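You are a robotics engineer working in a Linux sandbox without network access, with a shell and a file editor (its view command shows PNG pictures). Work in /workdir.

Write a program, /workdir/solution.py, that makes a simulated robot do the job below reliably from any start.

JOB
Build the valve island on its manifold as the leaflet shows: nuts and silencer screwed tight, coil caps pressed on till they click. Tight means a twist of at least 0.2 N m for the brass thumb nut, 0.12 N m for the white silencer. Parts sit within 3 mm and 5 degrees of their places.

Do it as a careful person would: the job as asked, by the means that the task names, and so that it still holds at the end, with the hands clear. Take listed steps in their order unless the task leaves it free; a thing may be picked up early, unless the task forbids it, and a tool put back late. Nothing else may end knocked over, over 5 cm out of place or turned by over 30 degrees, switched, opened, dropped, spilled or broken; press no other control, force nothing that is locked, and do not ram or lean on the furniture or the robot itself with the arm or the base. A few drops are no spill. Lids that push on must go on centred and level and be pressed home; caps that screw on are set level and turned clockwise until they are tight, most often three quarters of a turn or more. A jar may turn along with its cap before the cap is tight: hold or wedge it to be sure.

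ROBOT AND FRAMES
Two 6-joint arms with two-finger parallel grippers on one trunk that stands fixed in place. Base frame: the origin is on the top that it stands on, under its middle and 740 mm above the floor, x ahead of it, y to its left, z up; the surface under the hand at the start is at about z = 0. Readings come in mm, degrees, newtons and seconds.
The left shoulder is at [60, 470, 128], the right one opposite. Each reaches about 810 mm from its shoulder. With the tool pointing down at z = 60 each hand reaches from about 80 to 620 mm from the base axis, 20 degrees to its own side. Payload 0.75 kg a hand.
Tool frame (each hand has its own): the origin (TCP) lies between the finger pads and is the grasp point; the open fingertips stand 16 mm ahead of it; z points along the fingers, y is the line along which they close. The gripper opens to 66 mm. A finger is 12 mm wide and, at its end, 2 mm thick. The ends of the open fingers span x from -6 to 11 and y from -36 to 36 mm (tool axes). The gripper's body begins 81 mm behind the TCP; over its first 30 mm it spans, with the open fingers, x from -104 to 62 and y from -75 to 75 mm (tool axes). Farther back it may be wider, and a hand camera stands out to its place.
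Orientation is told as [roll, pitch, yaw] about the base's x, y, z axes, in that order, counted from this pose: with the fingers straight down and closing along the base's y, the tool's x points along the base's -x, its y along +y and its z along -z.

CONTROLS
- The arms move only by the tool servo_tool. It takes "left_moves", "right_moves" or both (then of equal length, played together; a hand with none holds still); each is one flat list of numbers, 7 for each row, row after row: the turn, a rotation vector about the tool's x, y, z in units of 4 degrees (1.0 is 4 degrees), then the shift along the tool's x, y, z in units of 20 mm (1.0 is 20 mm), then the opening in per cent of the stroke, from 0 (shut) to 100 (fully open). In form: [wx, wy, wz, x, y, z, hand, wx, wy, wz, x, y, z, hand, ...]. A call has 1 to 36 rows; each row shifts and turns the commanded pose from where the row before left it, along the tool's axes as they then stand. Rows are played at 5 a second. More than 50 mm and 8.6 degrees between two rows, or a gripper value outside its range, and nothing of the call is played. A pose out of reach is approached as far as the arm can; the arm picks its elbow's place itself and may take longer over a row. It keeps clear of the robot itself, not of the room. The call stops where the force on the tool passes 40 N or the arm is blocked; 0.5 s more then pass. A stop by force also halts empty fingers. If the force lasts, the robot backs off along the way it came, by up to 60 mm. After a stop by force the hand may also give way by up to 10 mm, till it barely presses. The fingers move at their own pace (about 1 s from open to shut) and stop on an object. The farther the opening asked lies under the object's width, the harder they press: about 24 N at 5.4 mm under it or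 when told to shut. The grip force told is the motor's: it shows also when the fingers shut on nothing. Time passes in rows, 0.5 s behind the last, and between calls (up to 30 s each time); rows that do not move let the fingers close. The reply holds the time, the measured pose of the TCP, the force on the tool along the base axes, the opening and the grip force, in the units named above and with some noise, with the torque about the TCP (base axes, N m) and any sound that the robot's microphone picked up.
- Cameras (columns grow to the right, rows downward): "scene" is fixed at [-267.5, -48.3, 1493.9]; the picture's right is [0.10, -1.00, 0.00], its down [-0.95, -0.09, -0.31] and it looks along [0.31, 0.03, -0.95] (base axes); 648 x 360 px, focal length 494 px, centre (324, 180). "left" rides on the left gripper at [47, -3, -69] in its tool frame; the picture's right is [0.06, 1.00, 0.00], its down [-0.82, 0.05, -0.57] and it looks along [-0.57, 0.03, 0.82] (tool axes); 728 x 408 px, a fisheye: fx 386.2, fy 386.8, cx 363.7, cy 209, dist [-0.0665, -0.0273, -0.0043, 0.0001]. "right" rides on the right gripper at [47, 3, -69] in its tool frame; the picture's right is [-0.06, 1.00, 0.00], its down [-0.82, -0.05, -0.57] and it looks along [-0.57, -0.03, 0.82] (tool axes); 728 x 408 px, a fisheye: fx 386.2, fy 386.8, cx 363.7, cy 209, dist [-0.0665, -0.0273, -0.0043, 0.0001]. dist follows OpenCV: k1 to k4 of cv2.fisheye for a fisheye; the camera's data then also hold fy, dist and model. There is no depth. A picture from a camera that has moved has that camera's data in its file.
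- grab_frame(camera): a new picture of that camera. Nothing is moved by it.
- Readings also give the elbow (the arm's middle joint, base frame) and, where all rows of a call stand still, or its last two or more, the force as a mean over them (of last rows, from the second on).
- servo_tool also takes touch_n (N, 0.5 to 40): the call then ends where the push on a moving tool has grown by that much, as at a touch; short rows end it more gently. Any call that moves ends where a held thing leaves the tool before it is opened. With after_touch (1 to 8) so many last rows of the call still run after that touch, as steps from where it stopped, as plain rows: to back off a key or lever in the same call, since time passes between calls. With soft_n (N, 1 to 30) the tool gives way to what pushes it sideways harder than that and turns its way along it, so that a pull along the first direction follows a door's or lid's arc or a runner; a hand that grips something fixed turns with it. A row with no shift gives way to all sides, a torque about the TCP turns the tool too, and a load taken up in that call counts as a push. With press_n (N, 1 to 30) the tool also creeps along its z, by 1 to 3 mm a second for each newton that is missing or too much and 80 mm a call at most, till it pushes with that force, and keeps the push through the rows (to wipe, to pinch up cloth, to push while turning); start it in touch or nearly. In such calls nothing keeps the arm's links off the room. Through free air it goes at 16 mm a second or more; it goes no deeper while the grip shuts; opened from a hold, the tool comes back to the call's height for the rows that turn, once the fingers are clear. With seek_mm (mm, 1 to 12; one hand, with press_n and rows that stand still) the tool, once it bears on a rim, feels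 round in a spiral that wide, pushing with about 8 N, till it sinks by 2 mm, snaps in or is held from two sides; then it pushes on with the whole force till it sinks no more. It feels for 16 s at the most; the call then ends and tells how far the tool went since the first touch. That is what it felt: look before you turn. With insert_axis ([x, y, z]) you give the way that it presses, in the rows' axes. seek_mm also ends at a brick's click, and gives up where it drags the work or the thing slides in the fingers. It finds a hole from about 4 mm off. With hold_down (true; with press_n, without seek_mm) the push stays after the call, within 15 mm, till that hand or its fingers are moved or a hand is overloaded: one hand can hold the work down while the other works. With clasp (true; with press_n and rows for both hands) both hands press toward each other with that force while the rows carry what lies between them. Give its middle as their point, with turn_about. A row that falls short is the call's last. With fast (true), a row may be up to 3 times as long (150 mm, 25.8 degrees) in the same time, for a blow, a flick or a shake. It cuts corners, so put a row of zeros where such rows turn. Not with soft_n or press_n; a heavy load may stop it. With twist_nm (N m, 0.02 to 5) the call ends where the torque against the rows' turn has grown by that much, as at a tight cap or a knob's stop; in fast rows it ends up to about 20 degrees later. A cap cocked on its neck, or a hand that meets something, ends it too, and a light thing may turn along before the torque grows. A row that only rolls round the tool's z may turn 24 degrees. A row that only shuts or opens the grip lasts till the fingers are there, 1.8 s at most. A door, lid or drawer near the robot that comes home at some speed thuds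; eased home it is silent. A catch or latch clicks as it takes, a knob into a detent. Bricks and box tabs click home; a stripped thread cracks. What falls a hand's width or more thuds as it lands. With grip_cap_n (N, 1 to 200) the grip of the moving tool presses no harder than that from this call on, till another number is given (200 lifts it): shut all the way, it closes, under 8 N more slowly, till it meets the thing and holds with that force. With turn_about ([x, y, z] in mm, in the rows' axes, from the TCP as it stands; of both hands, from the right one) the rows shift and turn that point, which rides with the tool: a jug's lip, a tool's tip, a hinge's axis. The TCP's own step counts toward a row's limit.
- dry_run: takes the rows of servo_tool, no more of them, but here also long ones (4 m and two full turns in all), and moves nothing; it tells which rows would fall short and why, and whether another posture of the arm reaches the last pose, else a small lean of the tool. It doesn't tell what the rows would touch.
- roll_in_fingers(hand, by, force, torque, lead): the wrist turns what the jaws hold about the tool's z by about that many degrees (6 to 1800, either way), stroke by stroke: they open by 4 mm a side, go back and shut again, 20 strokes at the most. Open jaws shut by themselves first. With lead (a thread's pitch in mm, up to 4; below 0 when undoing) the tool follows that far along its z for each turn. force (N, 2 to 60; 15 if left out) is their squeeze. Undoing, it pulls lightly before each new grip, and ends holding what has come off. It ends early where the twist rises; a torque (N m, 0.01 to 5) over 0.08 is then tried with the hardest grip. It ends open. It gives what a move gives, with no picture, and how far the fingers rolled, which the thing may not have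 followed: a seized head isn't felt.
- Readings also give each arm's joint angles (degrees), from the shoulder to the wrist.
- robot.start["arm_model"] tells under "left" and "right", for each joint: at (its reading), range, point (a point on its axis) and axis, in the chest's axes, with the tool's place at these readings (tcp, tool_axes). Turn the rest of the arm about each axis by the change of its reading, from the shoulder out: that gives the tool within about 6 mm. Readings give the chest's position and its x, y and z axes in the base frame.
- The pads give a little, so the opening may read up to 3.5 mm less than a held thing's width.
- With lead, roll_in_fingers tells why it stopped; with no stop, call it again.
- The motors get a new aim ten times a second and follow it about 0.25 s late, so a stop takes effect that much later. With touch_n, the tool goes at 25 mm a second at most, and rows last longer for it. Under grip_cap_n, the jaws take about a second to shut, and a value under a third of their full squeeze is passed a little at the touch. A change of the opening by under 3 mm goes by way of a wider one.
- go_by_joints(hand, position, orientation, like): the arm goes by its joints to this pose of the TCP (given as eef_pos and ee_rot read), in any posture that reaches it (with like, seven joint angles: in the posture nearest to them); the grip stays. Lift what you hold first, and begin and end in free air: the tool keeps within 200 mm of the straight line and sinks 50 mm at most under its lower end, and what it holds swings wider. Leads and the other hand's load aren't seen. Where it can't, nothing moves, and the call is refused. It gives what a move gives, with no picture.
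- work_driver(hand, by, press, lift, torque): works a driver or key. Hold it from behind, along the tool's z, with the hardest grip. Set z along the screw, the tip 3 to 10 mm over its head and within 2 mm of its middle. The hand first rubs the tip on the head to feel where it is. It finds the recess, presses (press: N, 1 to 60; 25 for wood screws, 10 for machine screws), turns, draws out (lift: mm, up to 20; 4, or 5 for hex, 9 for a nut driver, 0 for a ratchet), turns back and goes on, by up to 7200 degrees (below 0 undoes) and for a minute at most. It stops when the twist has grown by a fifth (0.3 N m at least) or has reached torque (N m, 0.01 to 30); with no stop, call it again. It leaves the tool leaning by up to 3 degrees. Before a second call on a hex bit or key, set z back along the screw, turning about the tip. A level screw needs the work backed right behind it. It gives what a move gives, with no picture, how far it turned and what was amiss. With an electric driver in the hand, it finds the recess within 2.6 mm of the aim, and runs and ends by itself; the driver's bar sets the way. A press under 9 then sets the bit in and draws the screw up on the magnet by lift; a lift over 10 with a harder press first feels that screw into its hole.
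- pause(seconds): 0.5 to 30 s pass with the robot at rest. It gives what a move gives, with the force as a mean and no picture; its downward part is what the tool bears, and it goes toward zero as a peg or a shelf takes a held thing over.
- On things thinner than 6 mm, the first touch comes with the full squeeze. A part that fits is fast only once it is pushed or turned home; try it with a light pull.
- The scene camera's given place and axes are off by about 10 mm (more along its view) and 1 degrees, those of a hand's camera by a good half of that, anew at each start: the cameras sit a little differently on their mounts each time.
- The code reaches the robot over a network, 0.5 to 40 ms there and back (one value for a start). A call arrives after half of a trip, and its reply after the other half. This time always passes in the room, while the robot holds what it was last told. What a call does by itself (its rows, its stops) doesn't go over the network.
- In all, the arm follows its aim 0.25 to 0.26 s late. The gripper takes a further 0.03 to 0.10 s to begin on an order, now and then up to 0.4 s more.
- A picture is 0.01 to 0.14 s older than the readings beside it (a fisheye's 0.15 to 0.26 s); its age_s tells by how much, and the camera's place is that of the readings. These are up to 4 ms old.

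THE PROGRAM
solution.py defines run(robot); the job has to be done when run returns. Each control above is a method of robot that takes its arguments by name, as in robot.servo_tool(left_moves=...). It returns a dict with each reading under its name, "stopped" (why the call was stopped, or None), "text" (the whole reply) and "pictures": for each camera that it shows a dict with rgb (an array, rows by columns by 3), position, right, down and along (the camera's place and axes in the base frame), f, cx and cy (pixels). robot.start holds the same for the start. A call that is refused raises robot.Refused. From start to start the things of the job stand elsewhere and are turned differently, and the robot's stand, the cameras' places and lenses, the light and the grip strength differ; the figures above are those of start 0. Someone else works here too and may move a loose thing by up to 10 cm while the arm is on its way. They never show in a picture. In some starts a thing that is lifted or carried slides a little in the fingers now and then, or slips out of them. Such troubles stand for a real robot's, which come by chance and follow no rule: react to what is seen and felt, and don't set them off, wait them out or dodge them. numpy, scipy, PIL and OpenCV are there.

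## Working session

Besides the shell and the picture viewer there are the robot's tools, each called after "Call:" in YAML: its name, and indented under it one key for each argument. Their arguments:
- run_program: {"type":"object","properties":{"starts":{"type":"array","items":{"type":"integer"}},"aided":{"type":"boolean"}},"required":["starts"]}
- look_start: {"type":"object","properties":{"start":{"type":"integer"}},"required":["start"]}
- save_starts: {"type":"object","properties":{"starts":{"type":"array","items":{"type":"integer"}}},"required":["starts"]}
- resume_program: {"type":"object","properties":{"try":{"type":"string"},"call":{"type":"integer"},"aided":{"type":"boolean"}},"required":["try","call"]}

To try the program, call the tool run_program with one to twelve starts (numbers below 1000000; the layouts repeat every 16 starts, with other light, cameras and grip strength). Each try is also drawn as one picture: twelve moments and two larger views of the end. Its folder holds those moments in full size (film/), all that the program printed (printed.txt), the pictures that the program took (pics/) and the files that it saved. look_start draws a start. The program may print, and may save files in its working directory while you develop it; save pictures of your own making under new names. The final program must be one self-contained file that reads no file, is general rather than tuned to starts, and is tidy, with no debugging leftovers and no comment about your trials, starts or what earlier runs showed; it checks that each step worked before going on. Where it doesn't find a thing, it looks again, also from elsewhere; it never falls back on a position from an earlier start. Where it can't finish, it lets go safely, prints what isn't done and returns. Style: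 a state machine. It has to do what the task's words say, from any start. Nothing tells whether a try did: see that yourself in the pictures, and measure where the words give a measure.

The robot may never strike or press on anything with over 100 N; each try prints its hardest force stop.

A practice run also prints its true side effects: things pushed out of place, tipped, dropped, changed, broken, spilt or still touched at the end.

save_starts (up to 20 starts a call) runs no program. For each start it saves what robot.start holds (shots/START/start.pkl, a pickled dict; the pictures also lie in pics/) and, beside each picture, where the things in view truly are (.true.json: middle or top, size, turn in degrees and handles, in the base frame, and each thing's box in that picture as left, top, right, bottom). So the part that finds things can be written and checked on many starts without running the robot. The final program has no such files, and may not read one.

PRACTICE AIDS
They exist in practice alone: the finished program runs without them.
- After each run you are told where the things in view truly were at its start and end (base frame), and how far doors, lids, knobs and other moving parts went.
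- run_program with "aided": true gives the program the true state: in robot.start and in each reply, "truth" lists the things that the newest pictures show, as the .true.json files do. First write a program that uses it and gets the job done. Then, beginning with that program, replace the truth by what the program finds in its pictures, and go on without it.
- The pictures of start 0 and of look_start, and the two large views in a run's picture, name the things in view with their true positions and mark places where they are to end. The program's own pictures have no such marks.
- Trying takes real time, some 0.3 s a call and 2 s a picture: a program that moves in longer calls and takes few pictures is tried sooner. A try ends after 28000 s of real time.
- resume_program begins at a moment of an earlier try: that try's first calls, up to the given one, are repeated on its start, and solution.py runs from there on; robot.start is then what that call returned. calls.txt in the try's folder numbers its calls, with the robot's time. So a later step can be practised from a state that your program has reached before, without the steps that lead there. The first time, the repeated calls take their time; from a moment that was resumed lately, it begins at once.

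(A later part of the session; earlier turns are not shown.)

View /workdir/v/a.png

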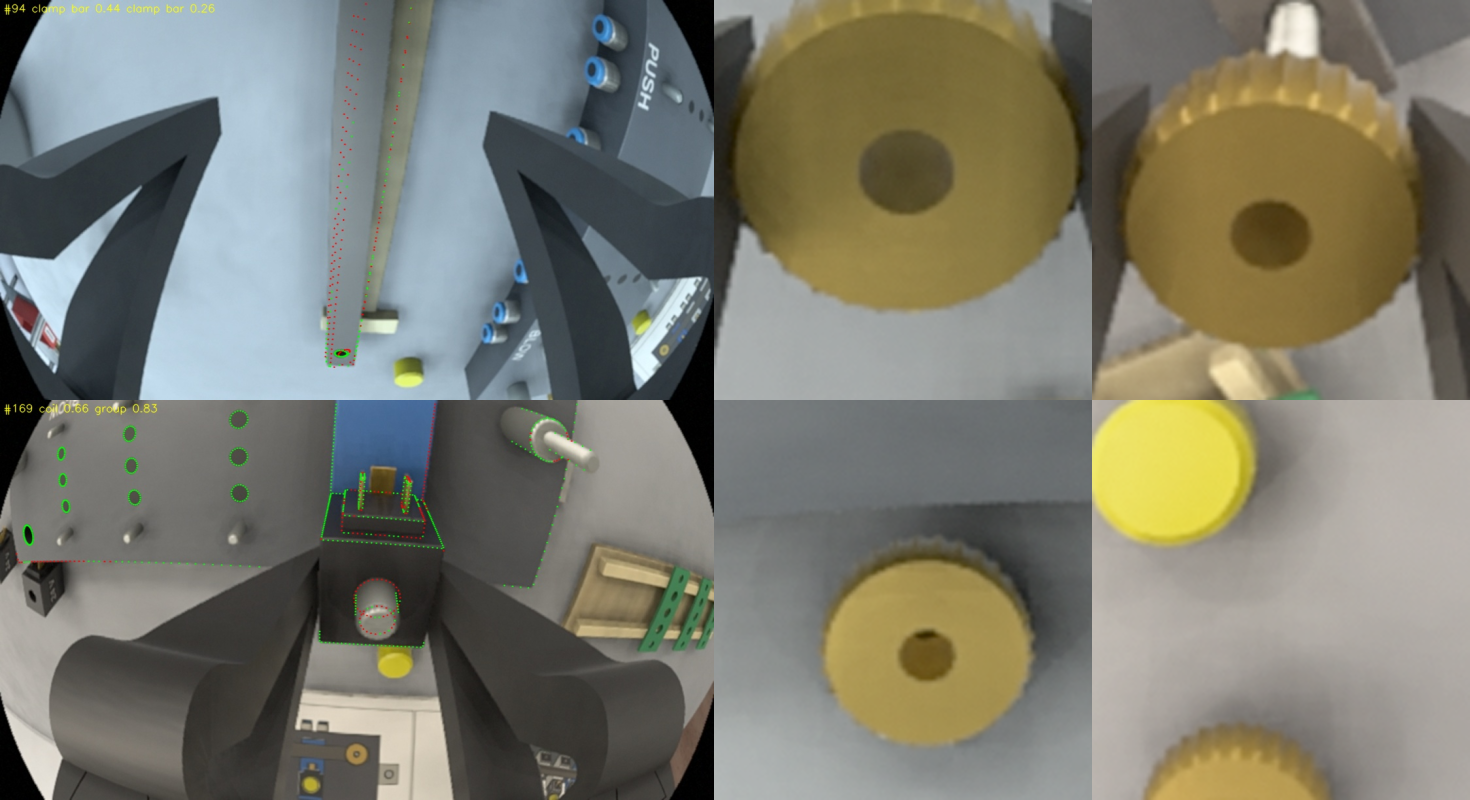

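```bash
cd /workdir; wc -l src/*.py; cat src/a_geometry.py src/b_shapes.py
```

```text
  139 src/a_geometry.py
  322 src/b_shapes.py
  356 src/c_vision.py
  138 src/d_arm.py
  148 src/e_plan.py
  339 src/f_job.py
 1442 total
"""Builds the valve island of the leaflet with two arms and their hand cameras.

Lengths are in mm, angles in radians unless a name says degrees, poses are 4 x 4 matrices. The joint
readings are some degrees off, so each arm is first calibrated on the manifold; "world" poses are poses in
the frame that both arms then share. A state machine fetches, fits, fastens and checks one part after another.
"""
import functools
import itertools
from dataclasses import dataclass, field

import cv2
import numpy as np
from scipy.optimize import least_squares
from scipy.spatial.transform import Rotation

cv2.setNumThreads(1)
DEG = np.pi / 180


# ------------------------------------------------------------------------------------------------ geometry

def shift(x=0.0, y=0.0, z=0.0):
    pose = np.eye(4)
    pose[:3, 3] = x, y, z
    return pose


def turn(axis, angle):
    """The turn about the x (0), y (1) or z (2) axis."""
    pose, i, j = np.eye(4), (axis + 1) % 3, (axis + 2) % 3
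    pose[i, i] = pose[j, j] = np.cos(angle)
    pose[j, i], pose[i, j] = np.sin(angle), -np.sin(angle)
    return pose


def from_vector(vector):
    """The pose with this rotation vector (first three numbers) and position (last three)."""
    pose = shift(*vector[3:])
    pose[:3, :3] = cv2.Rodrigues(np.array(vector[:3], float))[0]
    return pose


def to_vector(pose):
    return np.r_[Rotation.from_matrix(pose[:3, :3]).as_rotvec(), pose[:3, 3]]


def inverse(pose):
    back = np.eye(4)
    back[:3, :3] = pose[:3, :3].T
    back[:3, 3] = -back[:3, :3] @ pose[:3, 3]
    return back


def apply(pose, points):
    return np.asarray(points, float) @ pose[:3, :3].T + pose[:3, 3]


def heading(pose):
    return np.arctan2(pose[1, 0], pose[0, 0])


def tilt(pose):
    return np.arccos(np.clip(pose[2, 2], -1, 1))


def level(pose):
    return shift(*pose[:3, 3]) @ turn(2, heading(pose))


def apart(a, b):
    """The level distance between two poses."""
    return np.hypot(*(a[:2, 3] - b[:2, 3]))


def between(a, b, share):
    """The pose that share of the straight way from a to b."""
    return a @ from_vector(share * to_vector(inverse(a) @ b))


def spread(turns_deg, shifts):
    """Six standard deviations for a pose, from one or three for its turns and for its shifts."""
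    return np.r_[np.broadcast_to(turns_deg, 3) * DEG, np.broadcast_to(shifts, 3)]


def grid(*axes):
    """All triples from three lists of numbers."""
    return np.stack(np.meshgrid(*axes, indexing="ij"), -1).reshape(-1, 3)


def steps(limit, step):
    return np.arange(-(limit // step), limit // step + 1) * step


DOWN = turn(1, np.pi)


def tool_pose(position, yaw=0.0, pitch=0.0):
    """Fingers down; the camera looks along yaw, and a pitch leans the fingertips toward its side."""
    return shift(*position) @ turn(2, yaw) @ turn(1, pitch) @ DOWN


# ---------------------------------------------------------------------------------------------- kinematics

SHOULDERS = {"left": np.array([60.0, 470.0, 128.0]), "right": np.array([60.0, -470.0, 128.0])}
UPPER_ARM, ELBOW_BEND, FOREARM, HAND = 305.86, 11.227 * DEG, 300.0, 199.7
JOINT_RANGE = np.array([[-170, -95, 24, -100, 10, -168], [170, 66, 172, 100, 122, 168]]) * DEG


def forward(side, q):
    """The tool's pose at these joint angles."""
    elbow = shift(*SHOULDERS[side]) @ turn(2, q[0]) @ turn(1, q[1] + ELBOW_BEND) @ shift(z=UPPER_ARM)
    wrist = elbow @ turn(1, q[2] - ELBOW_BEND - np.pi / 2) @ shift(x=FOREARM)
    return wrist @ turn(0, q[3]) @ turn(1, q[4]) @ turn(0, q[5]) @ turn(1, np.pi / 2) @ shift(z=HAND)


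def joints_for(side, tool):
    """The joint angles for this pose of the tool; the arm is stretched where the pose is too far."""
    wrist = tool[:3, 3] - HAND * tool[:3, 2] - SHOULDERS[side]
    reach = min(np.linalg.norm(wrist), UPPER_ARM + FOREARM - 1e-6)
    at_shoulder = np.arccos((UPPER_ARM ** 2 + reach ** 2 - FOREARM ** 2) / (2 * UPPER_ARM * reach))
    at_elbow = np.arccos((UPPER_ARM ** 2 + FOREARM ** 2 - reach ** 2) / (2 * UPPER_ARM * FOREARM))
    waist = np.arctan2(wrist[1], wrist[0])
    shoulder = np.arctan2(np.hypot(*wrist[:2]), wrist[2]) - at_shoulder - ELBOW_BEND
    elbow = np.pi - at_elbow + ELBOW_BEND
    rest = turn(1, np.pi / 2 - shoulder - elbow) @ turn(2, -waist) @ tool @ turn(1, -np.pi / 2)
    return np.array([waist, shoulder, elbow, np.arctan2(rest[1, 0], -rest[2, 0]),
                     np.arccos(np.clip(rest[0, 0], -1, 1)), np.arctan2(rest[0, 1], rest[0, 2])])


def tool_reading(reply, side):
    pose = shift(*reply[side + "_eef_pos"])
    pose[:3, :3] = Rotation.from_euler("xyz", reply[side + "_ee_rot"], degrees=True).as_matrix()
    return pose @ DOWN


def camera_reading(data):
    pose = shift(*data["position"])
    pose[:3, :3] = Rotation.from_matrix(np.c_[data["right"], data["down"], data["along"]]).as_matrix()
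    return pose
from a_geometry import *


# -------------------------------------------------------------------------------------------------- shapes

# How the colour changes from inside a thing to outside it.
TONES = {"any": (0, 0, 0), "dark": (0.58, 0.58, 0.58), "light": (-0.58, -0.58, -0.58), "green": (1, -1, 0),
         "yellow": (-0.5, -0.5, 1), "brass": (-1, 0, 1)}
UP = np.array([0.0, 0.0, 1.0])


class Shape:
    """Boxes and upright posts, with points along the edges that a camera may see of them.

    Each edge point has six vectors: its place, the edge's direction, the normals of the two faces that meet
    there, the way out of the thing and the tone.
    """

    def __init__(self, step=1.0):
        """Straight edges get a point every step, round ones every mm."""
        self.step, self.boxes, self.posts, self.edges = step, [], [], np.zeros((0, 6, 3))

    def members(self, pose):
        """The (shape, pose) pairs that may hide this one's edges."""
        return [(self, pose)] if self.boxes or self.posts else []

    def line(self, start, end, face, other, out, tone):
        start, end = np.array(start, float), np.array(end, float)
        count = max(2, round(np.linalg.norm(end - start) / self.step))
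        places = start + np.outer((np.arange(count) + 0.5) / count, end - start)
        rows = np.broadcast_arrays(places, (end - start) / np.linalg.norm(end - start), face, other, out, TONES[tone])
        self.edges = np.r_[self.edges, np.stack(rows, 1)]
        return self

    def rim(self, x, y, z, radius, tone, facing=1, wall=0):
        """A level circle; without a wall it is the mouth of a hole."""
        count = max(12, round(2 * np.pi * radius))
        angles = np.arange(count) * 2 * np.pi / count
        out = np.c_[np.cos(angles), np.sin(angles), 0 * angles]
        rows = np.broadcast_arrays(out * radius + (x, y, z), np.cross(UP, out), facing * UP, wall * out,
                                   out + wall * facing * UP, TONES[tone])
        self.edges = np.r_[self.edges, np.stack(rows, 1)]
        return self

    def box(self, xs, ys, zs, tone=None):
        ends, axes = np.array([xs, ys, zs], float).T, np.eye(3)
        self.boxes.append(ends)
        for a, i, j in itertools.product(range(3), (0, 1), (0, 1)) if tone else ():
            b, c = (a + 1) % 3, (a + 2) % 3
            corners = ends.copy()
            corners[:, b], corners[:, c] = ends[i, b], ends[j, c]
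            face, other = (2 * i - 1) * axes[b], (2 * j - 1) * axes[c]
            self.line(*corners, face, other, face + other, tone)
        return self

    def post(self, x, y, zs, radius, tone=None, rims=(True, True)):
        self.posts.append((np.array([x, y], float), zs, radius, tone))
        for z, facing, wanted in zip(zs, (-1, 1), rims):
            if tone and wanted:
                self.rim(x, y, z, radius, tone, facing, wall=1)
        return self

    def edges_from(self, eye):
        """Place, direction, way out and tone of the edge points that face this eye."""
        place, along, face, other, out, tone = self.edges.transpose(1, 0, 2)
        first, second = ((eye - place) * face).sum(1) > 0, ((eye - place) * other).sum(1) > 0
        rows = [np.stack([place, along, out, tone * (first != second)[:, None]], 1)[first | second]]
        for centre, zs, radius, tone in self.posts:
            way = eye[:2] - centre
            if tone and np.hypot(*way) > 1.3 * radius:
                heights = np.arange(zs[0] + self.step / 2, zs[1], self.step)
                for sign in (-1, 1):
                    angle = np.arctan2(way[1], way[0]) + sign * np.arccos(radius / np.hypot(*way))
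                    out = np.array([np.cos(angle), np.sin(angle), 0])
                    places = np.r_[centre, 0] + radius * out + np.outer(heights, UP)
                    rows.append(np.stack(np.broadcast_arrays(places, UP, out, TONES[tone]), 1))
        return np.concatenate(rows)

    def solids(self):
        """The boxes' low and high corners; the posts' middles, feet, tops and radii."""
        boxes = np.reshape(self.boxes, (-1, 2, 3))
        posts = np.reshape([(*centre, *zs, radius) for centre, zs, radius, _ in self.posts], (-1, 5))
        return boxes[:, 0], boxes[:, 1], posts[:, :2], *posts[:, 2:].T

    def bounds(self):
        """The middle and half the size of a box round the solids."""
        lows, highs, middles, feet, tops, radii = self.solids
        corners = np.r_[lows, highs, np.c_[middles - radii[:, None], feet], np.c_[middles + radii[:, None], tops]]
        return (corners.min(0) + corners.max(0)) / 2, np.ptp(corners, axis=0) / 2

    def hides(self, eye, points, grow):
        """Which points lie behind or inside the solids, seen from the eye."""
        lows, highs, middles, feet, tops, radii = self.solids
        rays = points - eye + 1e-9
        a, b = (lows - grow - eye) / rays[:, None], (highs + grow - eye) / rays[:, None]
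        square, starts = (rays[:, :2] ** 2).sum(1, keepdims=True), eye[:2] - middles
        nearest = -rays[:, :2] @ starts.T / square
        half = np.sqrt(np.maximum(nearest ** 2 - ((starts ** 2).sum(1) - (radii + grow) ** 2) / square, 0))
        c, d = (feet - grow - eye[2]) / rays[:, 2:], (tops + grow - eye[2]) / rays[:, 2:]
        enter = np.hstack([np.minimum(a, b).max(2), np.maximum(nearest - half, np.minimum(c, d))])
        leave = np.hstack([np.maximum(a, b).min(2), np.minimum(nearest + half, np.maximum(c, d))])
        return ((leave > enter) & (enter < 1) & (leave > 0)).any(1)

    def distance(self, points):
        """How far each point is from the solids; below zero inside them."""
        lows, highs, middles, feet, tops, radii = self.solids
        points = points[:, None]
        beside = np.linalg.norm(points[..., :2] - middles, axis=2) - radii
        above = np.maximum(feet - points[..., 2], points[..., 2] - tops)
        beyond = np.hstack([np.maximum(lows - points, points - highs), np.dstack([beside, above, beside - 1e3])])
        return (np.linalg.norm(np.maximum(beyond, 0), axis=2) + np.minimum(beyond.max(2), 0)).min(1)


class Group:
    """Several (shape, pose) pairs that are looked for as one."""

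    def __init__(self, things):
        self.things = things

    def members(self, pose):
        return [(shape, pose @ own) for shape, own in self.things]

    def edges_from(self, eye):
        parts = [(shape.edges_from(apply(inverse(pose), eye)), pose) for shape, pose in self.things]
        return np.concatenate([np.hstack([apply(pose, rows[:, :1]), rows[:, 1:3] @ pose[:3, :3].T, rows[:, 3:]])
                               for rows, pose in parts])


# The world's origin is on the table under the manifold's middle, with x toward its back and y to the left.
DECK = 32.0
STATIONS = (72.0, 24.0, -24.0, -72.0)
STUD_X, STUD_Y, STUD_SHOULDER, STUD_TOP = -22.0, 120.0, DECK + 26.3, DECK + 50.0
EXHAUST = (27.0, -120.0)
DOWEL_TOP = DECK + 10.7
PLATE_HEIGHT, VALVE_HEIGHT, TUBE_X, TUBE_TOP, COIL_HEIGHT, BAR_HEIGHT = 3.0, 23.0, 17.0, 63.0, 30.0, 8.0


def manifold_shape():
    shape = Shape(4).box((-44.9, 44.9), (-144.8, 144.8), (0, DECK), "dark").rim(*EXHAUST, DECK, 6.5, "dark")
    shape.box((-60, -45), (-90, 90), (8, 24)).box((-15, 15), (-170, 170), (0, 7))
    for y in STATIONS:
        for x in (-14, 0, 14):
            shape.rim(x, y, DECK + 0.3, 3.27, "dark")
        for x in (-28, 28):
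            shape.post(x, y, (DECK, DOWEL_TOP), 2.5)
    for y in (-STUD_Y, STUD_Y):
        shape.post(STUD_X, y, (DECK, STUD_SHOULDER), 6.9, "any", rims=(False, True))
        shape.post(STUD_X, y, (STUD_SHOULDER, STUD_TOP), 2.9, "any", rims=(False, False))
    return shape


def plate_shape():
    shape = Shape().box((-34.85, 34.85), (-12.9, 12.9), (0, PLATE_HEIGHT), "green")
    for x, radius in ((-28, 3.17), (-14, 4.1), (0, 4.1), (14, 4.1), (28, 3.17)):
        shape.rim(x, 0, PLATE_HEIGHT, radius, "any")
    return shape


def valve_shape():
    shape = Shape().box((-34.75, 34.75), (-12.8, 12.8), (0, VALVE_HEIGHT), "any")
    shape.box((32.2, 34.75), (-12.8, 12.8), (VALVE_HEIGHT, 26), "any")
    shape.post(TUBE_X, 0, (VALVE_HEIGHT, TUBE_TOP - 2), 4.47, "any", rims=(True, False))
    return shape.rim(TUBE_X, 0, TUBE_TOP - 0.6, 3.6, "any")


def coil_shape():
    shape = Shape().box((-13.87, 13.87), (-12.87, 12.87), (0, COIL_HEIGHT), "dark").rim(0, 0, COIL_HEIGHT, 5.2, "dark")
    shape.box((-17.9, -13.87), (-8.8, 8.8), (8.3, 25.9), "dark")
    for y in (-5, 5):
        shape.box((-24.9, -17.9), (y - 0.4, y + 0.4), (16.3, 22), "brass")
    return shape


def bar_shape():
    shape = Shape(5).box((-133.9, 133.9), (-7.93, 7.93), (0.2, BAR_HEIGHT - 0.2), "dark")
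    return shape.rim(-STUD_Y, 0, BAR_HEIGHT, 3.55, "dark").rim(STUD_Y, 0, BAR_HEIGHT, 3.55, "dark")


def cap_shape():
    return Shape().post(0, 0, (0, 12.2), 9.47, "yellow").post(0, 0, (12.2, 14), 8.05).rim(0, 0, 14, 8.05, "any")


def nut_shape():
    return Shape().post(0, 0, (0, 6.1), 7).post(0, 0, (6.1, 15.9), 12.35, "brass").rim(0, 0, 15.9, 3.13, "dark")


def silencer_shape():
    shape = Shape().post(0, 0, (0, 10), 6).post(0, 0, (10, 17), 11.4)
    return shape.post(0, 0, (17, 49.6), 11.47, "any").rim(0, 0, 51.1, 9.9, "any")


def leaflet_shape():
    """The board in its own plane: x runs up it from the middle of its foot."""
    shape = Shape(4).box((0, 297), (-211, 211), (-4, 0))
    for start, end, out in (((0, -210), (0, 210), (-1, 0, 0)), ((0, 210), (297, 210), (0, 1, 0)),
                            ((0, -210), (297, -210), (0, -1, 0))):
        shape.line((*start, 0), (*end, 0), UP, 0, out, "light")
    return shape


def robot_shape():
    """What stands on the table of the robot, in its base frame: the mast and the arms' feet."""
    shape = Shape().post(-10, 0, (0, 45), 50).post(-10, 0, (45, 100), 38).post(-15, 0, (100, 700), 22)
    for x, y, _ in SHOULDERS.values():
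        shape.post(x, y, (0, 8), 100).post(x, y, (8, 165), 70)
    return shape


def finger_shape(width):
    """Three sharp edges of each finger, in the tool's frame."""
    shape = Shape()
    for sign in (-1, 1):
        y = sign * width / 2
        for start, end, out in (((9, y, 16), (-1, y, 16), UP),
                                ((-1.8, y + sign * 0.15, 14), (-15.6, y + sign * 4, -23.5), (-1, 0, 0)),
                                ((9.2, y + sign * 2.7, 14), (14, y + sign * 13.5, -10.5), (1, sign, 0))):
            shape.line(start, end, -UP, 0, out, "dark")
    return shape


def finger_corners(width, sign, z):
    """The corners of a cut through one finger, in the tool's frame."""
    back = 16 - z
    return [(x, sign * (width / 2 + y), z) for x in (-1.2 - 0.37 * back, 9 + 0.2 * back)
            for y in (0.1 * back, 2 + 0.44 * back)]


@functools.lru_cache
def hand_points(width):
    """Points over the fingers, their rail, the two camera cases and the wrist, in the tool's frame."""
    boxes = [((-22, 22), (-77, 77), (-104, -79)), ((22, 60), (-11, 11), (-91, -71)),
             ((-112, -38), (-22, 22), (-138, -90)), ((-38, 38), (-38, 38), (-220, -104))]
    points = [grid(*(np.linspace(low, high, (high - low) // 18 + 2) for low, high in box)) for box in boxes]
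    for sign, back in itertools.product((-1, 1), (0, 4, 9, 15, 22, 30, 39, 49, 60, 72)):
        ys = sign * (width / 2 + np.linspace(0.1 * back, min(2 + 0.44 * back, 28), 2 + back // 25))
        points.append(grid(np.linspace(-1.2 - 0.37 * back, 9 + 0.27 * back, 3 + back // 12), ys, [16 - back]))
    return np.concatenate(points)


def clearance(points, things, limit=20.0):
    """How near the points come to any of these (shape, pose) pairs, up to the limit."""
    for shape, pose in things:
        (middle, half), local = shape.bounds, apply(inverse(pose), points)
        near = local[(np.abs(local - middle) < half + max(limit, 0)).all(1)]
        limit = min(limit, shape.distance(near).min()) if len(near) else limit
    return limit


MANIFOLD, LEAFLET, ROBOT = manifold_shape(), leaflet_shape(), robot_shape()
LEAFLET_LEAN = shift(z=4) @ turn(1, -61 * DEG)
TABLE = np.array([[-415.0, -590.0], [365.0, 590.0]])

# Colours against the table's grey: the ranges of red, green and blue as shares of the greatest, and of that.
COLOURS = {"green": ((0, 0.78), (1, 1), (0, 0.85), (0.25, 9)), "blue": ((0, 0.75), (0, 0.9), (1, 1), (0.3, 9)),
           "yellow": ((0.88, 1), (0.85, 1), (0, 0.62), (0.4, 9)), "brass": ((0.95, 1), (0.6, 1), (0, 0.78), (0.3, 9)),
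           "white": ((0.85, 1), (0.85, 1), (0.8, 1), (1.05, 9)), "grey": ((0.85, 1), (0.85, 1), (0.85, 1), (0.62, 9)),
           "black": ((0.8, 1), (0.8, 1), (0.8, 1), (0, 0.85)), "steel": ((0.93, 1), (0.85, 1), (0.75, 1), (0.2, 1.3))}


@dataclass(eq=False)
class Kind:
    """A kind of part. Its frame is at its foot, with x along its length; the fingers close along its y."""
    name: str
    count: int
    shape: Shape
    colour: str
    length: float
    width: float
    top: float
    ends: int  # How many turns about z leave it alike; 0 if it is round.
    patches: list  # Where its top shows its colour.
    hold: float  # How far over its foot the fingertips take it.
    entry: float  # How far over its seat it first meets what guides it.
    places: tuple = (0,)  # Where along it the fingertips may take it.
    rest: float = 0.0  # How far over the table it may lie.
    short: float = 0.0  # How far over its seat it stops before it is screwed or pressed.
    twist: float = 0.0  # The twist in N m that makes it tight.
    lead: float = 0.0  # Its thread's pitch.

    def points(self):
        """Points over its solids."""
        middle, half = self.shape.bounds
        points = middle + grid(*(np.linspace(-size, size, int(size / 3) + 2) for size in half))
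        return points[self.shape.distance(points) < 2]


RING = [(np.cos(a), np.sin(a)) for a in np.arange(8) * np.pi / 4]
VALVE_TOP = list(itertools.product(range(-28, 9, 6), (-8, 0, 8)))
PLATE = Kind("seal plate", 4, plate_shape(), "green", 70, 26, PLATE_HEIGHT, 2,
             list(itertools.product(range(-28, 29, 7), (-8.5, 8.5))), hold=-1.5, entry=11, rest=14)
BLUE_VALVE = Kind("blue valve", 2, valve_shape(), "blue", 70, 26, VALVE_HEIGHT, 1, VALVE_TOP,
                  hold=10, entry=8, places=(0, -6, 8, -14))
SILVER_VALVE = Kind("silver valve", 2, valve_shape(), "grey", 70, 26, VALVE_HEIGHT, 1, VALVE_TOP,
                    hold=10, entry=8, places=(0, -6, 8, -14))
BAR = Kind("clamp bar", 1, bar_shape(), "steel", 268, 16, BAR_HEIGHT, 2, [(x, 0) for x in range(-108, 109, 9)],
           hold=0, entry=STUD_TOP - STUD_SHOULDER, rest=4)
NUT = Kind("brass nut", 2, nut_shape(), "brass", 25, 25, 16, 0, [(8 * x, 8 * y) for x, y in RING],
           hold=4, entry=16, places=(-4,), short=8, twist=0.2, lead=1.0)
SILENCER = Kind("silencer", 1, silencer_shape(), "white", 23, 23, 51, 0, [(5 * x, 5 * y) for x, y in RING],
                hold=35, entry=10, places=(-4,), short=6, twist=0.12, lead=1.3)
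COIL = Kind("coil", 4, coil_shape(), "black", 28, 26, COIL_HEIGHT, 1, [(9 * x, 9 * y) for x, y in RING],
            hold=13, entry=TUBE_TOP - VALVE_HEIGHT)
CAP = Kind("coil cap", 4, cap_shape(), "yellow", 19, 19, 14, 0, [(0, 0)] + [(3 * x, 3 * y) for x, y in RING],
           hold=3, entry=10, short=5)
KINDS = (PLATE, BLUE_VALVE, CAP, NUT, BAR, COIL, SILENCER, SILVER_VALVE)


def leaflet_steps():
    """The kinds of part and their seats in the world, in the leaflet's order."""
    plate_top = DECK + PLATE_HEIGHT
    valve_top = plate_top + VALVE_HEIGHT
    valves = (BLUE_VALVE, SILVER_VALVE, SILVER_VALVE, BLUE_VALVE)
    return [*((PLATE, shift(0, y, DECK)) for y in STATIONS),
            *((kind, shift(0, y, plate_top)) for kind, y in zip(valves, STATIONS)),
            (BAR, shift(STUD_X, 0, STUD_SHOULDER) @ turn(2, np.pi / 2)),
            *((NUT, shift(STUD_X, y, STUD_SHOULDER + BAR_HEIGHT)) for y in (STUD_Y, -STUD_Y)),
            (SILENCER, shift(*EXHAUST, DECK - 10)),
            *((COIL, shift(TUBE_X, y, valve_top)) for y in STATIONS),
            *((CAP, shift(TUBE_X, y, valve_top + COIL_HEIGHT)) for y in STATIONS)]
```

```bash
cd /workdir; cat src/c_vision.py
```

```text
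from b_shapes import *


# -------------------------------------------------------------------------------------------------- vision

class Picture:
    """A picture of a hand's fisheye camera, with the camera's pose and the pixels that show no finger."""

    def __init__(self, data, pose, mount, width, grey=150.0):
        self.rgb, self.pose, self.grey, self.kept_slopes = data["rgb"], pose, grey, {}
        self.focal, self.centre, self.bend = np.array([data["f"], data["fy"]]), (data["cx"], data["cy"]), data["dist"]
        self.smooth = cv2.GaussianBlur(self.rgb.astype(np.float32), (0, 0), 0.8)
        self.clear = np.zeros(self.rgb.shape[:2], np.uint8)
        cv2.circle(self.clear, tuple(map(int, self.centre)), 352, 1, -1)
        self.clear[:3], self.clear[-3:] = 0, 0
        for sign, z in itertools.product((-1, 1), np.arange(16, -56, -8)) if mount is not None else ():
            corners = finger_corners(width, sign, z) + finger_corners(width, sign, z - 8)
            outline = cv2.convexHull(self.project(apply(pose @ inverse(mount), corners)).astype(np.int32))
            cv2.fillConvexPoly(self.clear, outline, 0)
            cv2.polylines(self.clear, [outline], True, 0, 7)

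    @property
    def eye(self):
        return self.pose[:3, 3]

    def project(self, points):
        local = (points - self.eye) @ self.pose[:3, :3]
        radius = np.hypot(local[..., 0], local[..., 1]) + 1e-9
        angle = np.minimum(np.arctan2(radius, local[..., 2]), 1.3)
        square, k = angle * angle, self.bend
        scale = angle * (1 + square * (k[0] + square * (k[1] + square * (k[2] + square * k[3])))) / radius
        return local[..., :2] * scale[..., None] * self.focal + self.centre

    def shows(self, pixels):
        return read_at(self.clear, pixels, cv2.INTER_NEAREST) > 0

    def colours(self, points):
        """The colours at these places against the table's grey, and which of the places are in view."""
        pixels = self.project(points)
        return (read_at(self.smooth, pixels) / self.grey).astype(np.float32), self.shows(pixels)

    def slopes(self, blur):
        """How the blurred colours change across and down the picture."""
        if blur not in self.kept_slopes:
            soft = cv2.GaussianBlur(self.smooth, (0, 0), blur)
            self.kept_slopes = {blur: [cv2.Sobel(soft, -1, *way) / 8 * self.clear[..., None] for way in ((1, 0), (0, 1))]}
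        return self.kept_slopes[blur]

    def hidden(self, points, things, grow):
        """Which points lie behind any of these (shape, pose) pairs."""
        behind = np.zeros(len(points), bool)
        if len(points) and things:
            middle = points.mean(0)
            sight, size = middle - self.eye, np.linalg.norm(points - middle, axis=1).max() + grow
            for shape, pose in things:
                centre, half = shape.bounds
                way = apply(pose, centre) - self.eye
                if np.linalg.norm(way - sight * min(1, way @ sight / (sight @ sight))) < np.linalg.norm(half) + size:
                    back = inverse(pose)
                    behind |= shape.hides(apply(back, self.eye), apply(back, points), grow)
        return behind

    def edge_rows(self, shape, pose, others=(), every=1):
        """The shape's edge points that are in view, in its own frame."""
        rows = shape.edges_from(apply(inverse(pose), self.eye))[::every]
        rows = rows[self.shows(self.project(apply(pose, rows[:, 0])))]
        places = apply(pose, rows[:, 0])
        return rows[~(self.hidden(places, shape.members(pose), -0.25) | self.hidden(places, others, 0.3))]

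    def trace(self, rows, pose):
        """The places of these edge points, their pixels, their outward normals in the picture and their tones."""
        places = apply(pose, rows[:, :1] + 0.1 * rows[:, :3] * [[0], [1], [1]])
        pixels, along, out = self.project(places).transpose(1, 0, 2)
        normals = (along - pixels)[:, ::-1] * (1, -1)
        normals /= np.linalg.norm(normals, axis=1, keepdims=True) + 1e-12
        normals[(normals * (out - pixels)).sum(1) < 0] *= -1
        return places[:, 0], pixels, normals, rows[:, 3]

    def edges(self, shape, pose, others=(), every=1):
        return self.trace(self.edge_rows(shape, pose, others, every), pose)

    def nearest_edges(self, pixels, normals, tones, reach):
        """How far along each normal the likeliest edge of that tone lies, and how sharp it is (0 to 1)."""
        steps = np.arange(-reach - 1.5, reach + 1.6, 0.5)
        colours = read_at(self.smooth, pixels[:, None] + normals[:, None] * steps[:, None], cv2.INTER_CUBIC)
        rise = toned(colours[:, 2:] - colours[:, :-2], tones[:, None])
        before, at, after, steps = rise[:, :-2], rise[:, 1:-1], rise[:, 2:], steps[2:-2]
        sharp = np.where((at > before) & (at >= after) & (at > 1.5), at / (np.abs(at) + 8), 0)
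        best = np.arange(len(at)), (sharp * np.exp(-(steps / reach) ** 2)).argmax(1)
        bend = np.minimum(before[best] - 2 * at[best] + after[best], -1e-6)
        return np.where(sharp[best] > 0, steps[best[1]] + 0.25 * (before - after)[best] / bend, 0), sharp[best]


def read_at(image, pixels, mode=cv2.INTER_LINEAR):
    if pixels.size == 0:
        return np.zeros(pixels.shape[:-1] + image.shape[2:], image.dtype)
    grid = pixels.astype(np.float32).reshape(-1, pixels.shape[-2], 2)
    return cv2.remap(image, grid, None, mode).reshape(pixels.shape[:-1] + image.shape[2:])


def toned(change, tones, plain=1.0):
    """A colour change measured along the tone, or its size where there is no tone."""
    return np.where(tones.any(-1), (change * tones).sum(-1), plain * np.linalg.norm(change, axis=-1))


@dataclass
class Fit:
    """A pose, what the edges say of it (an information matrix in its own axes) and the share of them found."""
    pose: np.ndarray
    information: np.ndarray
    support: float
    points: int


def fit(views, pose, doubt, others=(), reaches=(6, 4, 3, 2, 2), about=None):
    """Moves the pose till the shapes' edges lie on those of the pictures; views are (picture, shape) pairs.

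    doubt holds the standard deviations of the pose's departure from about (by default, where it starts).
    """
    about, prior = pose if about is None else about, np.diag(1 / doubt ** 2)
    for count, reach in enumerate(reaches):
        if count % 3 == 0:
            in_view = [(picture, picture.edge_rows(shape, pose, others)) for picture, shape in views]
        rows = []
        for picture, edge_rows in in_view:
            places, pixels, normals, tones = picture.trace(edge_rows, pose)
            pulls = ((picture.project(places + 0.01 * pose[:3, :3].T[:, None]) - pixels) * normals).sum(2).T / 0.01
            if len(places):
                rows.append(np.c_[np.cross(apply(inverse(pose), places), pulls), pulls,
                                  np.stack(picture.nearest_edges(pixels, normals, tones, reach), 1)])
        if not rows:
            return Fit(pose, np.zeros((6, 6)), 0.0, 0)
        rows = np.concatenate(rows)
        slopes, gaps, sharp = rows[:, :6], rows[:, 6], rows[:, 7]
        departure, step = to_vector(inverse(about) @ pose), np.zeros(6)
        for scale in np.maximum(reach / np.arange(2, 6), 0.5):
            weights = sharp / (1 + ((gaps - slopes @ step) / scale) ** 2) ** 2 / (2 * scale) ** 2
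            information = slopes.T @ (slopes * weights[:, None])
            step = np.linalg.solve(information + prior, slopes.T @ (weights * gaps) - prior @ departure)
        pose = pose @ from_vector(step)
    found = (np.abs(gaps - slopes @ step) < 1) * np.minimum(2 * sharp, 1)
    return Fit(pose, information, found.mean(), len(found))


def scan(views, poses, offsets, blur, others=(), every=2):
    """For each pose, the offset that lays the shapes best on the pictures' edges: (score, pose), best first."""
    results = []
    for pose in poses:
        total, count = np.zeros(len(offsets)), 1
        for picture, shape in views:
            across, down = picture.slopes(blur)
            places, _, normals, tones = picture.edges(shape, pose, others, every)
            pixels = picture.project(places + offsets[:, None])
            rise = toned(read_at(across, pixels) * normals[:, :1] + read_at(down, pixels) * normals[:, 1:], tones, 0.5)
            total, count = total + (rise / (np.abs(rise) + 2)).sum(1), count + len(places)
        results.append((total.max() / count, shift(*offsets[total.argmax()]) @ pose))
    return sorted(results, key=lambda result: -result[0])


def adjoint(pose):
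    """Carries a small turn and shift from the pose's axes into those that it is given in."""
    matrix = np.kron(np.eye(2), pose[:3, :3])
    matrix[3:, :3] = np.cross(pose[:3, 3], pose[:3, :3].T).T
    return matrix


def find_manifold(picture):
    """Searches the middle of the table, in a picture whose pose is only roughly known."""
    views = [(picture, MANIFOLD)]
    starts = scan(views, [shift(x=320) @ turn(2, yaw * DEG) for yaw in steps(24, 3)],
                  grid(steps(140, 5), steps(140, 5), [0]), blur=2.5, every=5)
    return max((fit(views, pose, spread(5, 30), reaches=(14, 12, 10, 8, 6, 4, 3, 2, 2)) for _, pose in starts[:3]),
               key=lambda found: found.support)


def find_leaflet(pictures):
    """The pose of the board, which leans back behind the manifold, and how well it matches (0 to 1)."""
    views = [(picture, LEAFLET) for picture in pictures]
    poses = [shift(x=150) @ turn(2, yaw * DEG) @ LEAFLET_LEAN for yaw in steps(12, 1.5)]
    score, pose = scan(views, poses, grid(steps(60, 3), steps(120, 6), [0]), blur=3, every=4)[0]
    return pose, score


def has_colour(colours, name):
    most = colours.max(-1, keepdims=True)
    values, (low, high) = np.concatenate([colours / (most + 1e-9), most], -1), np.transpose(COLOURS[name])
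    return ((values >= low - 1e-4) & (values <= high + 1e-4)).all(-1)


def outline_scores(picture, kind, points, scale):
    """How well the outline and colour of the kind's top show round each point of a square grid, and at what yaw."""
    colours, seen = picture.colours(points)
    coloured = has_colour(colours, kind.colour) & seen
    layers = np.dstack([np.log(colours + 0.05), coloured]).astype(np.float32)
    layers[~seen, :3] = np.nan
    long, wide, middle = kind.length / scale, kind.width / scale, (len(points) - 1) / 2
    best, best_yaw = np.zeros((2, *seen.shape), np.float32)
    span = 1 if not kind.ends else 90 if kind.length < 1.2 * kind.width else 180
    for yaw in np.arange(0, span, min(12, 900 / kind.length)) if coloured.sum() > 0.3 * long * wide else ():
        rotate = cv2.getRotationMatrix2D((middle, middle), -yaw, 1)
        turned = cv2.warpAffine(layers, rotate, seen.shape)
        score = cv2.blur(turned[..., 3], (round(0.7 * wide), round(0.8 * long)))
        for way, half, size in ((0, long / 2, (round(0.7 * wide), 1)), (1, wide / 2, (1, round(0.8 * long)))):
            change = cv2.transform(cv2.absdiff(np.roll(turned, 1, way), np.roll(turned, -1, way)), np.c_[1.0, 1, 1, 0])
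            cv2.patchNaNs(change, 0)
            side = cv2.blur(change / (change + 0.3), size)
            ends = np.roll(side, round(half), way) * np.roll(side, -round(half), way)
            score *= np.sqrt(np.maximum(ends, 0))
        score = cv2.warpAffine(score, rotate, seen.shape, flags=cv2.WARP_INVERSE_MAP + cv2.INTER_LINEAR)
        best_yaw[score > best] = yaw * DEG
        best = np.maximum(best, score)
    return best, best_yaw, seen


def spot(pictures, kind, others, near=None, radius=370):
    """Poses where the pictures agree that such a part may stand, best first; near a place, if one is given."""
    scale = 3.0 if kind.length > 50 else 2.0
    size = np.r_[np.ptp(TABLE, axis=0) / scale + 1].astype(int)
    total, views, best, best_yaw = np.zeros((4, *size), np.float32)
    axis = steps(radius, scale)
    for picture in pictures:
        middle = np.round(((picture.eye if near is None else near)[:2] - TABLE[0]) / scale).astype(int)
        x, y = TABLE[0] + scale * middle
        points = grid(x + axis, y + axis, [kind.top + kind.rest]).reshape(len(axis), len(axis), 3)
        score, yaw, seen = outline_scores(picture, kind, points, scale)
        coarse = points[::5, ::5]
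        free = ~picture.hidden(coarse.reshape(-1, 3), others, -4).reshape(coarse.shape[:2])
        seen &= cv2.resize(free.astype(np.uint8), seen.shape, interpolation=cv2.INTER_NEAREST) > 0
        weight = cv2.erode(seen.astype(np.float32), np.ones((round(20 / scale),) * 2))
        weight *= (np.hypot(*np.meshgrid(axis, axis)) < radius) / np.linalg.norm(points - picture.eye, axis=2) ** 3
        onto_table = np.c_[np.eye(2), middle[::-1] - len(axis) // 2]
        score, yaw, weight = (cv2.warpAffine(layer, onto_table, size[::-1], flags=cv2.INTER_NEAREST)
                              for layer in (score, yaw, weight))
        total += weight * cv2.GaussianBlur(cv2.dilate(score, np.ones((3, 3))), (3, 3), 0)
        views += weight
        best_yaw = np.where(weight * score ** 3 > best, yaw, best_yaw)
        best = np.maximum(best, weight * score ** 3)
    score = total / (views + 0.2 / 400 ** 3)
    peaks = np.argwhere((score > 0.12) & (score == cv2.dilate(score, np.ones((9, 9)))))
    found = [(score[i, j], shift(*TABLE[0] + (scale * i, scale * j), kind.rest) @ turn(2, best_yaw[i, j])) for i, j in peaks]
    return sorted(found, key=lambda result: -result[0])


def spot_bar(pictures, others):
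    """Poses where a dark ridge of the bar's size crosses the table, best first."""
    axis = steps(660, 3)
    points = grid(axis, axis, [BAR_HEIGHT]).reshape(len(axis), len(axis), 3)
    on_table = ((points[..., :2] > TABLE[0]) & (points[..., :2] < TABLE[1])).all(2)
    shade, nearest = np.full(on_table.shape, np.nan, np.float32), np.full(on_table.shape, 550.0)
    for picture in pictures:
        colours, seen = picture.colours(points)
        distance = np.linalg.norm(points - picture.eye, axis=2)
        seen &= on_table & (distance < nearest)
        seen[seen] = ~picture.hidden(points[seen], others, 3)
        shade[seen], nearest[seen] = np.log(colours[seen].mean(1) + 0.05), distance[seen]
    found, middle = [], (len(axis) - 1) / 2
    for yaw in np.arange(0, 180, 1.5):
        turned = cv2.warpAffine(shade, cv2.getRotationMatrix2D((middle, middle), -yaw, 1), shade.shape)
        beside, inside = ([np.roll(turned, way * cells, 1) for way in (-1, 1)] for cells in (5, 1))
        ridge = np.minimum(*beside) - np.maximum(*inside)
        score = cv2.blur(np.nan_to_num(ridge / (np.abs(ridge) + 0.1)), (3, round(BAR.length / 3)))
        i, j = np.unravel_index(score.argmax(), score.shape)
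        found.append((score[i, j], turn(2, yaw * DEG) @ shift(axis[i], axis[j], BAR.rest)))
    return sorted(found, key=lambda result: -result[0])


def coloured_share(picture, kind, pose, others=()):
    """The share of the part's top, where that is in view, that has the kind's colour."""
    points = apply(pose, [(x, y, kind.top + 0.5) for x, y in kind.patches])
    colours, seen = picture.colours(points)
    seen &= ~picture.hidden(points, [(kind.shape, pose), *others], 0)
    return has_colour(colours[seen], kind.colour).sum() / max(seen.sum(), 0.4 * len(points))


def examine(pictures, kind, pose, others, slack=6.0):
    """Fits a loose part that stands within slack of this pose. Its support counts its colour too."""
    views = [(picture, kind.shape) for picture in pictures]
    if kind is BAR:
        poses = [pose @ turn(2, yaw * DEG) @ turn(1, pitch * DEG) for yaw in steps(3, 1) for pitch in steps(2.5, 2.5)]
        offsets = grid(steps(3 * slack, 3), steps(slack + 4, 1.25), steps(4, 4))
        starts = [start @ shift(z=4) @ turn(0, roll * DEG) @ shift(z=-4) for roll in (0, -28, 28)
                  for _, start in scan(views, poses, offsets @ level(pose)[:3, :3].T, 1.2, others, every=3)[:2]]
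    else:
        swing = min((slack + 4) / kind.length, 0.4) if kind.ends else 0
        poses = [pose @ turn(2, yaw) for yaw in steps(swing, 0.08)]
        starts = [scan(views, poses, grid(steps(slack, 1.2), steps(slack, 1.2), [0]), 1.5, others, every=3)[0][1]]
    doubt = spread((3, 2, 3) if kind is BAR else (0.4, 0.4, 5), (5, 5, 6 if kind.rest else 2))
    found = max((fit(views, start, doubt, others, reaches=(5, 3, 2, 2)) for start in starts),
                key=lambda each: each.support - 0.12 * tilt(each.pose))
    found.support *= min(1.0, max(coloured_share(picture, kind, found.pose, others) for picture in pictures) / 0.7)
    return found


def identify(pictures, kind, pose, others):
    """Examines the part each way round that the outline of its top allows, and takes the likeliest."""
    count = 4 if kind is COIL else 2 if kind.ends == 1 else 1
    fits = [examine(pictures, kind, pose @ turn(2, 2 * np.pi * k / count), others) for k in range(count)]
    return max(fits, key=lambda each: (each.support - 0.4) * each.points)


class Calibration:
    """Where an arm's tool and camera truly are in the world, given its joint readings."""

    DOUBT = np.r_[np.array([30, 0.5, 0.5, 4, 4, 4]) * DEG, 1000, 1000, 15]
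    WOBBLE = spread(0.12, 0.35)

    def __init__(self, side, told_mount):
        self.side, self.told_mount, self.seen_mount = side, told_mount, told_mount
        self.sightings, self.grey = [], 150.0
        self.adopt(np.zeros(15))

    def adopt(self, values):
        """The values: the base's yaw, five joint offsets, the base's place, the camera's move on its mount."""
        self.values, self.offsets = values, np.r_[0, values[1:6]]
        self.base = shift(*values[6:9]) @ turn(2, values[0])
        self.mount = from_vector(values[9:]) @ self.seen_mount

    def tool(self, q):
        return self.base @ forward(self.side, q + self.offsets)

    def joints(self, tool):
        return joints_for(self.side, inverse(self.base) @ tool) - self.offsets

    def joints_in(self, data):
        return joints_for(self.side, camera_reading(data) @ inverse(self.told_mount))

    def picture(self, data, width):
        return Picture(data, self.tool(self.joints_in(data)) @ self.mount, self.mount, width, self.grey)

    def see_fingers(self, shots):
        """Finds the camera's place on the tool from (picture data, opening) pairs."""
        views = [(Picture(data, self.told_mount, None, width), finger_shape(width)) for data, width in shots]
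        start = scan(views, [np.eye(4)], grid(steps(12, 1), steps(12, 1), steps(24, 2)), blur=2.5, every=4)[0][1]
        found = fit(views, start, spread(0.6, 8), reaches=(10, 8, 6, 4, 3, 2, 2))
        self.seen_mount = inverse(found.pose) @ self.told_mount
        self.adopt(self.values)
        return found.support > 0.6

    def see_manifold(self, data, picture, found):
        """Adds a view in which the manifold was found, and fits the values to all such views."""
        camera = inverse(found.pose) @ picture.pose
        carry = adjoint(inverse(camera))
        covariance = carry @ np.linalg.inv(found.information + np.diag(1 / spread(5, 30) ** 2)) @ carry.T
        weights = np.linalg.inv(np.linalg.cholesky(covariance + np.diag(self.WOBBLE ** 2)))
        if not self.sightings:
            base = inverse(shift(*found.pose[:2, 3]) @ turn(2, heading(found.pose)))
            self.adopt(np.r_[heading(base), np.zeros(5), base[:3, 3], np.zeros(6)])
        self.sightings.append((self.joints_in(data), camera, weights))

        def misfit(values):
            self.adopt(values)
            gaps = [w @ to_vector(inverse(self.tool(q) @ self.mount) @ seen) for q, seen, w in self.sightings]
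            return np.concatenate([*gaps, values[:9] / self.DOUBT, values[9:] / spread(0.3, 0.25)])

        scale = np.r_[[DEG] * 6, [4] * 3, spread(1, 4)]
        self.adopt(least_squares(misfit, self.values, loss="soft_l1", x_scale=scale, ftol=1e-4).x)
```

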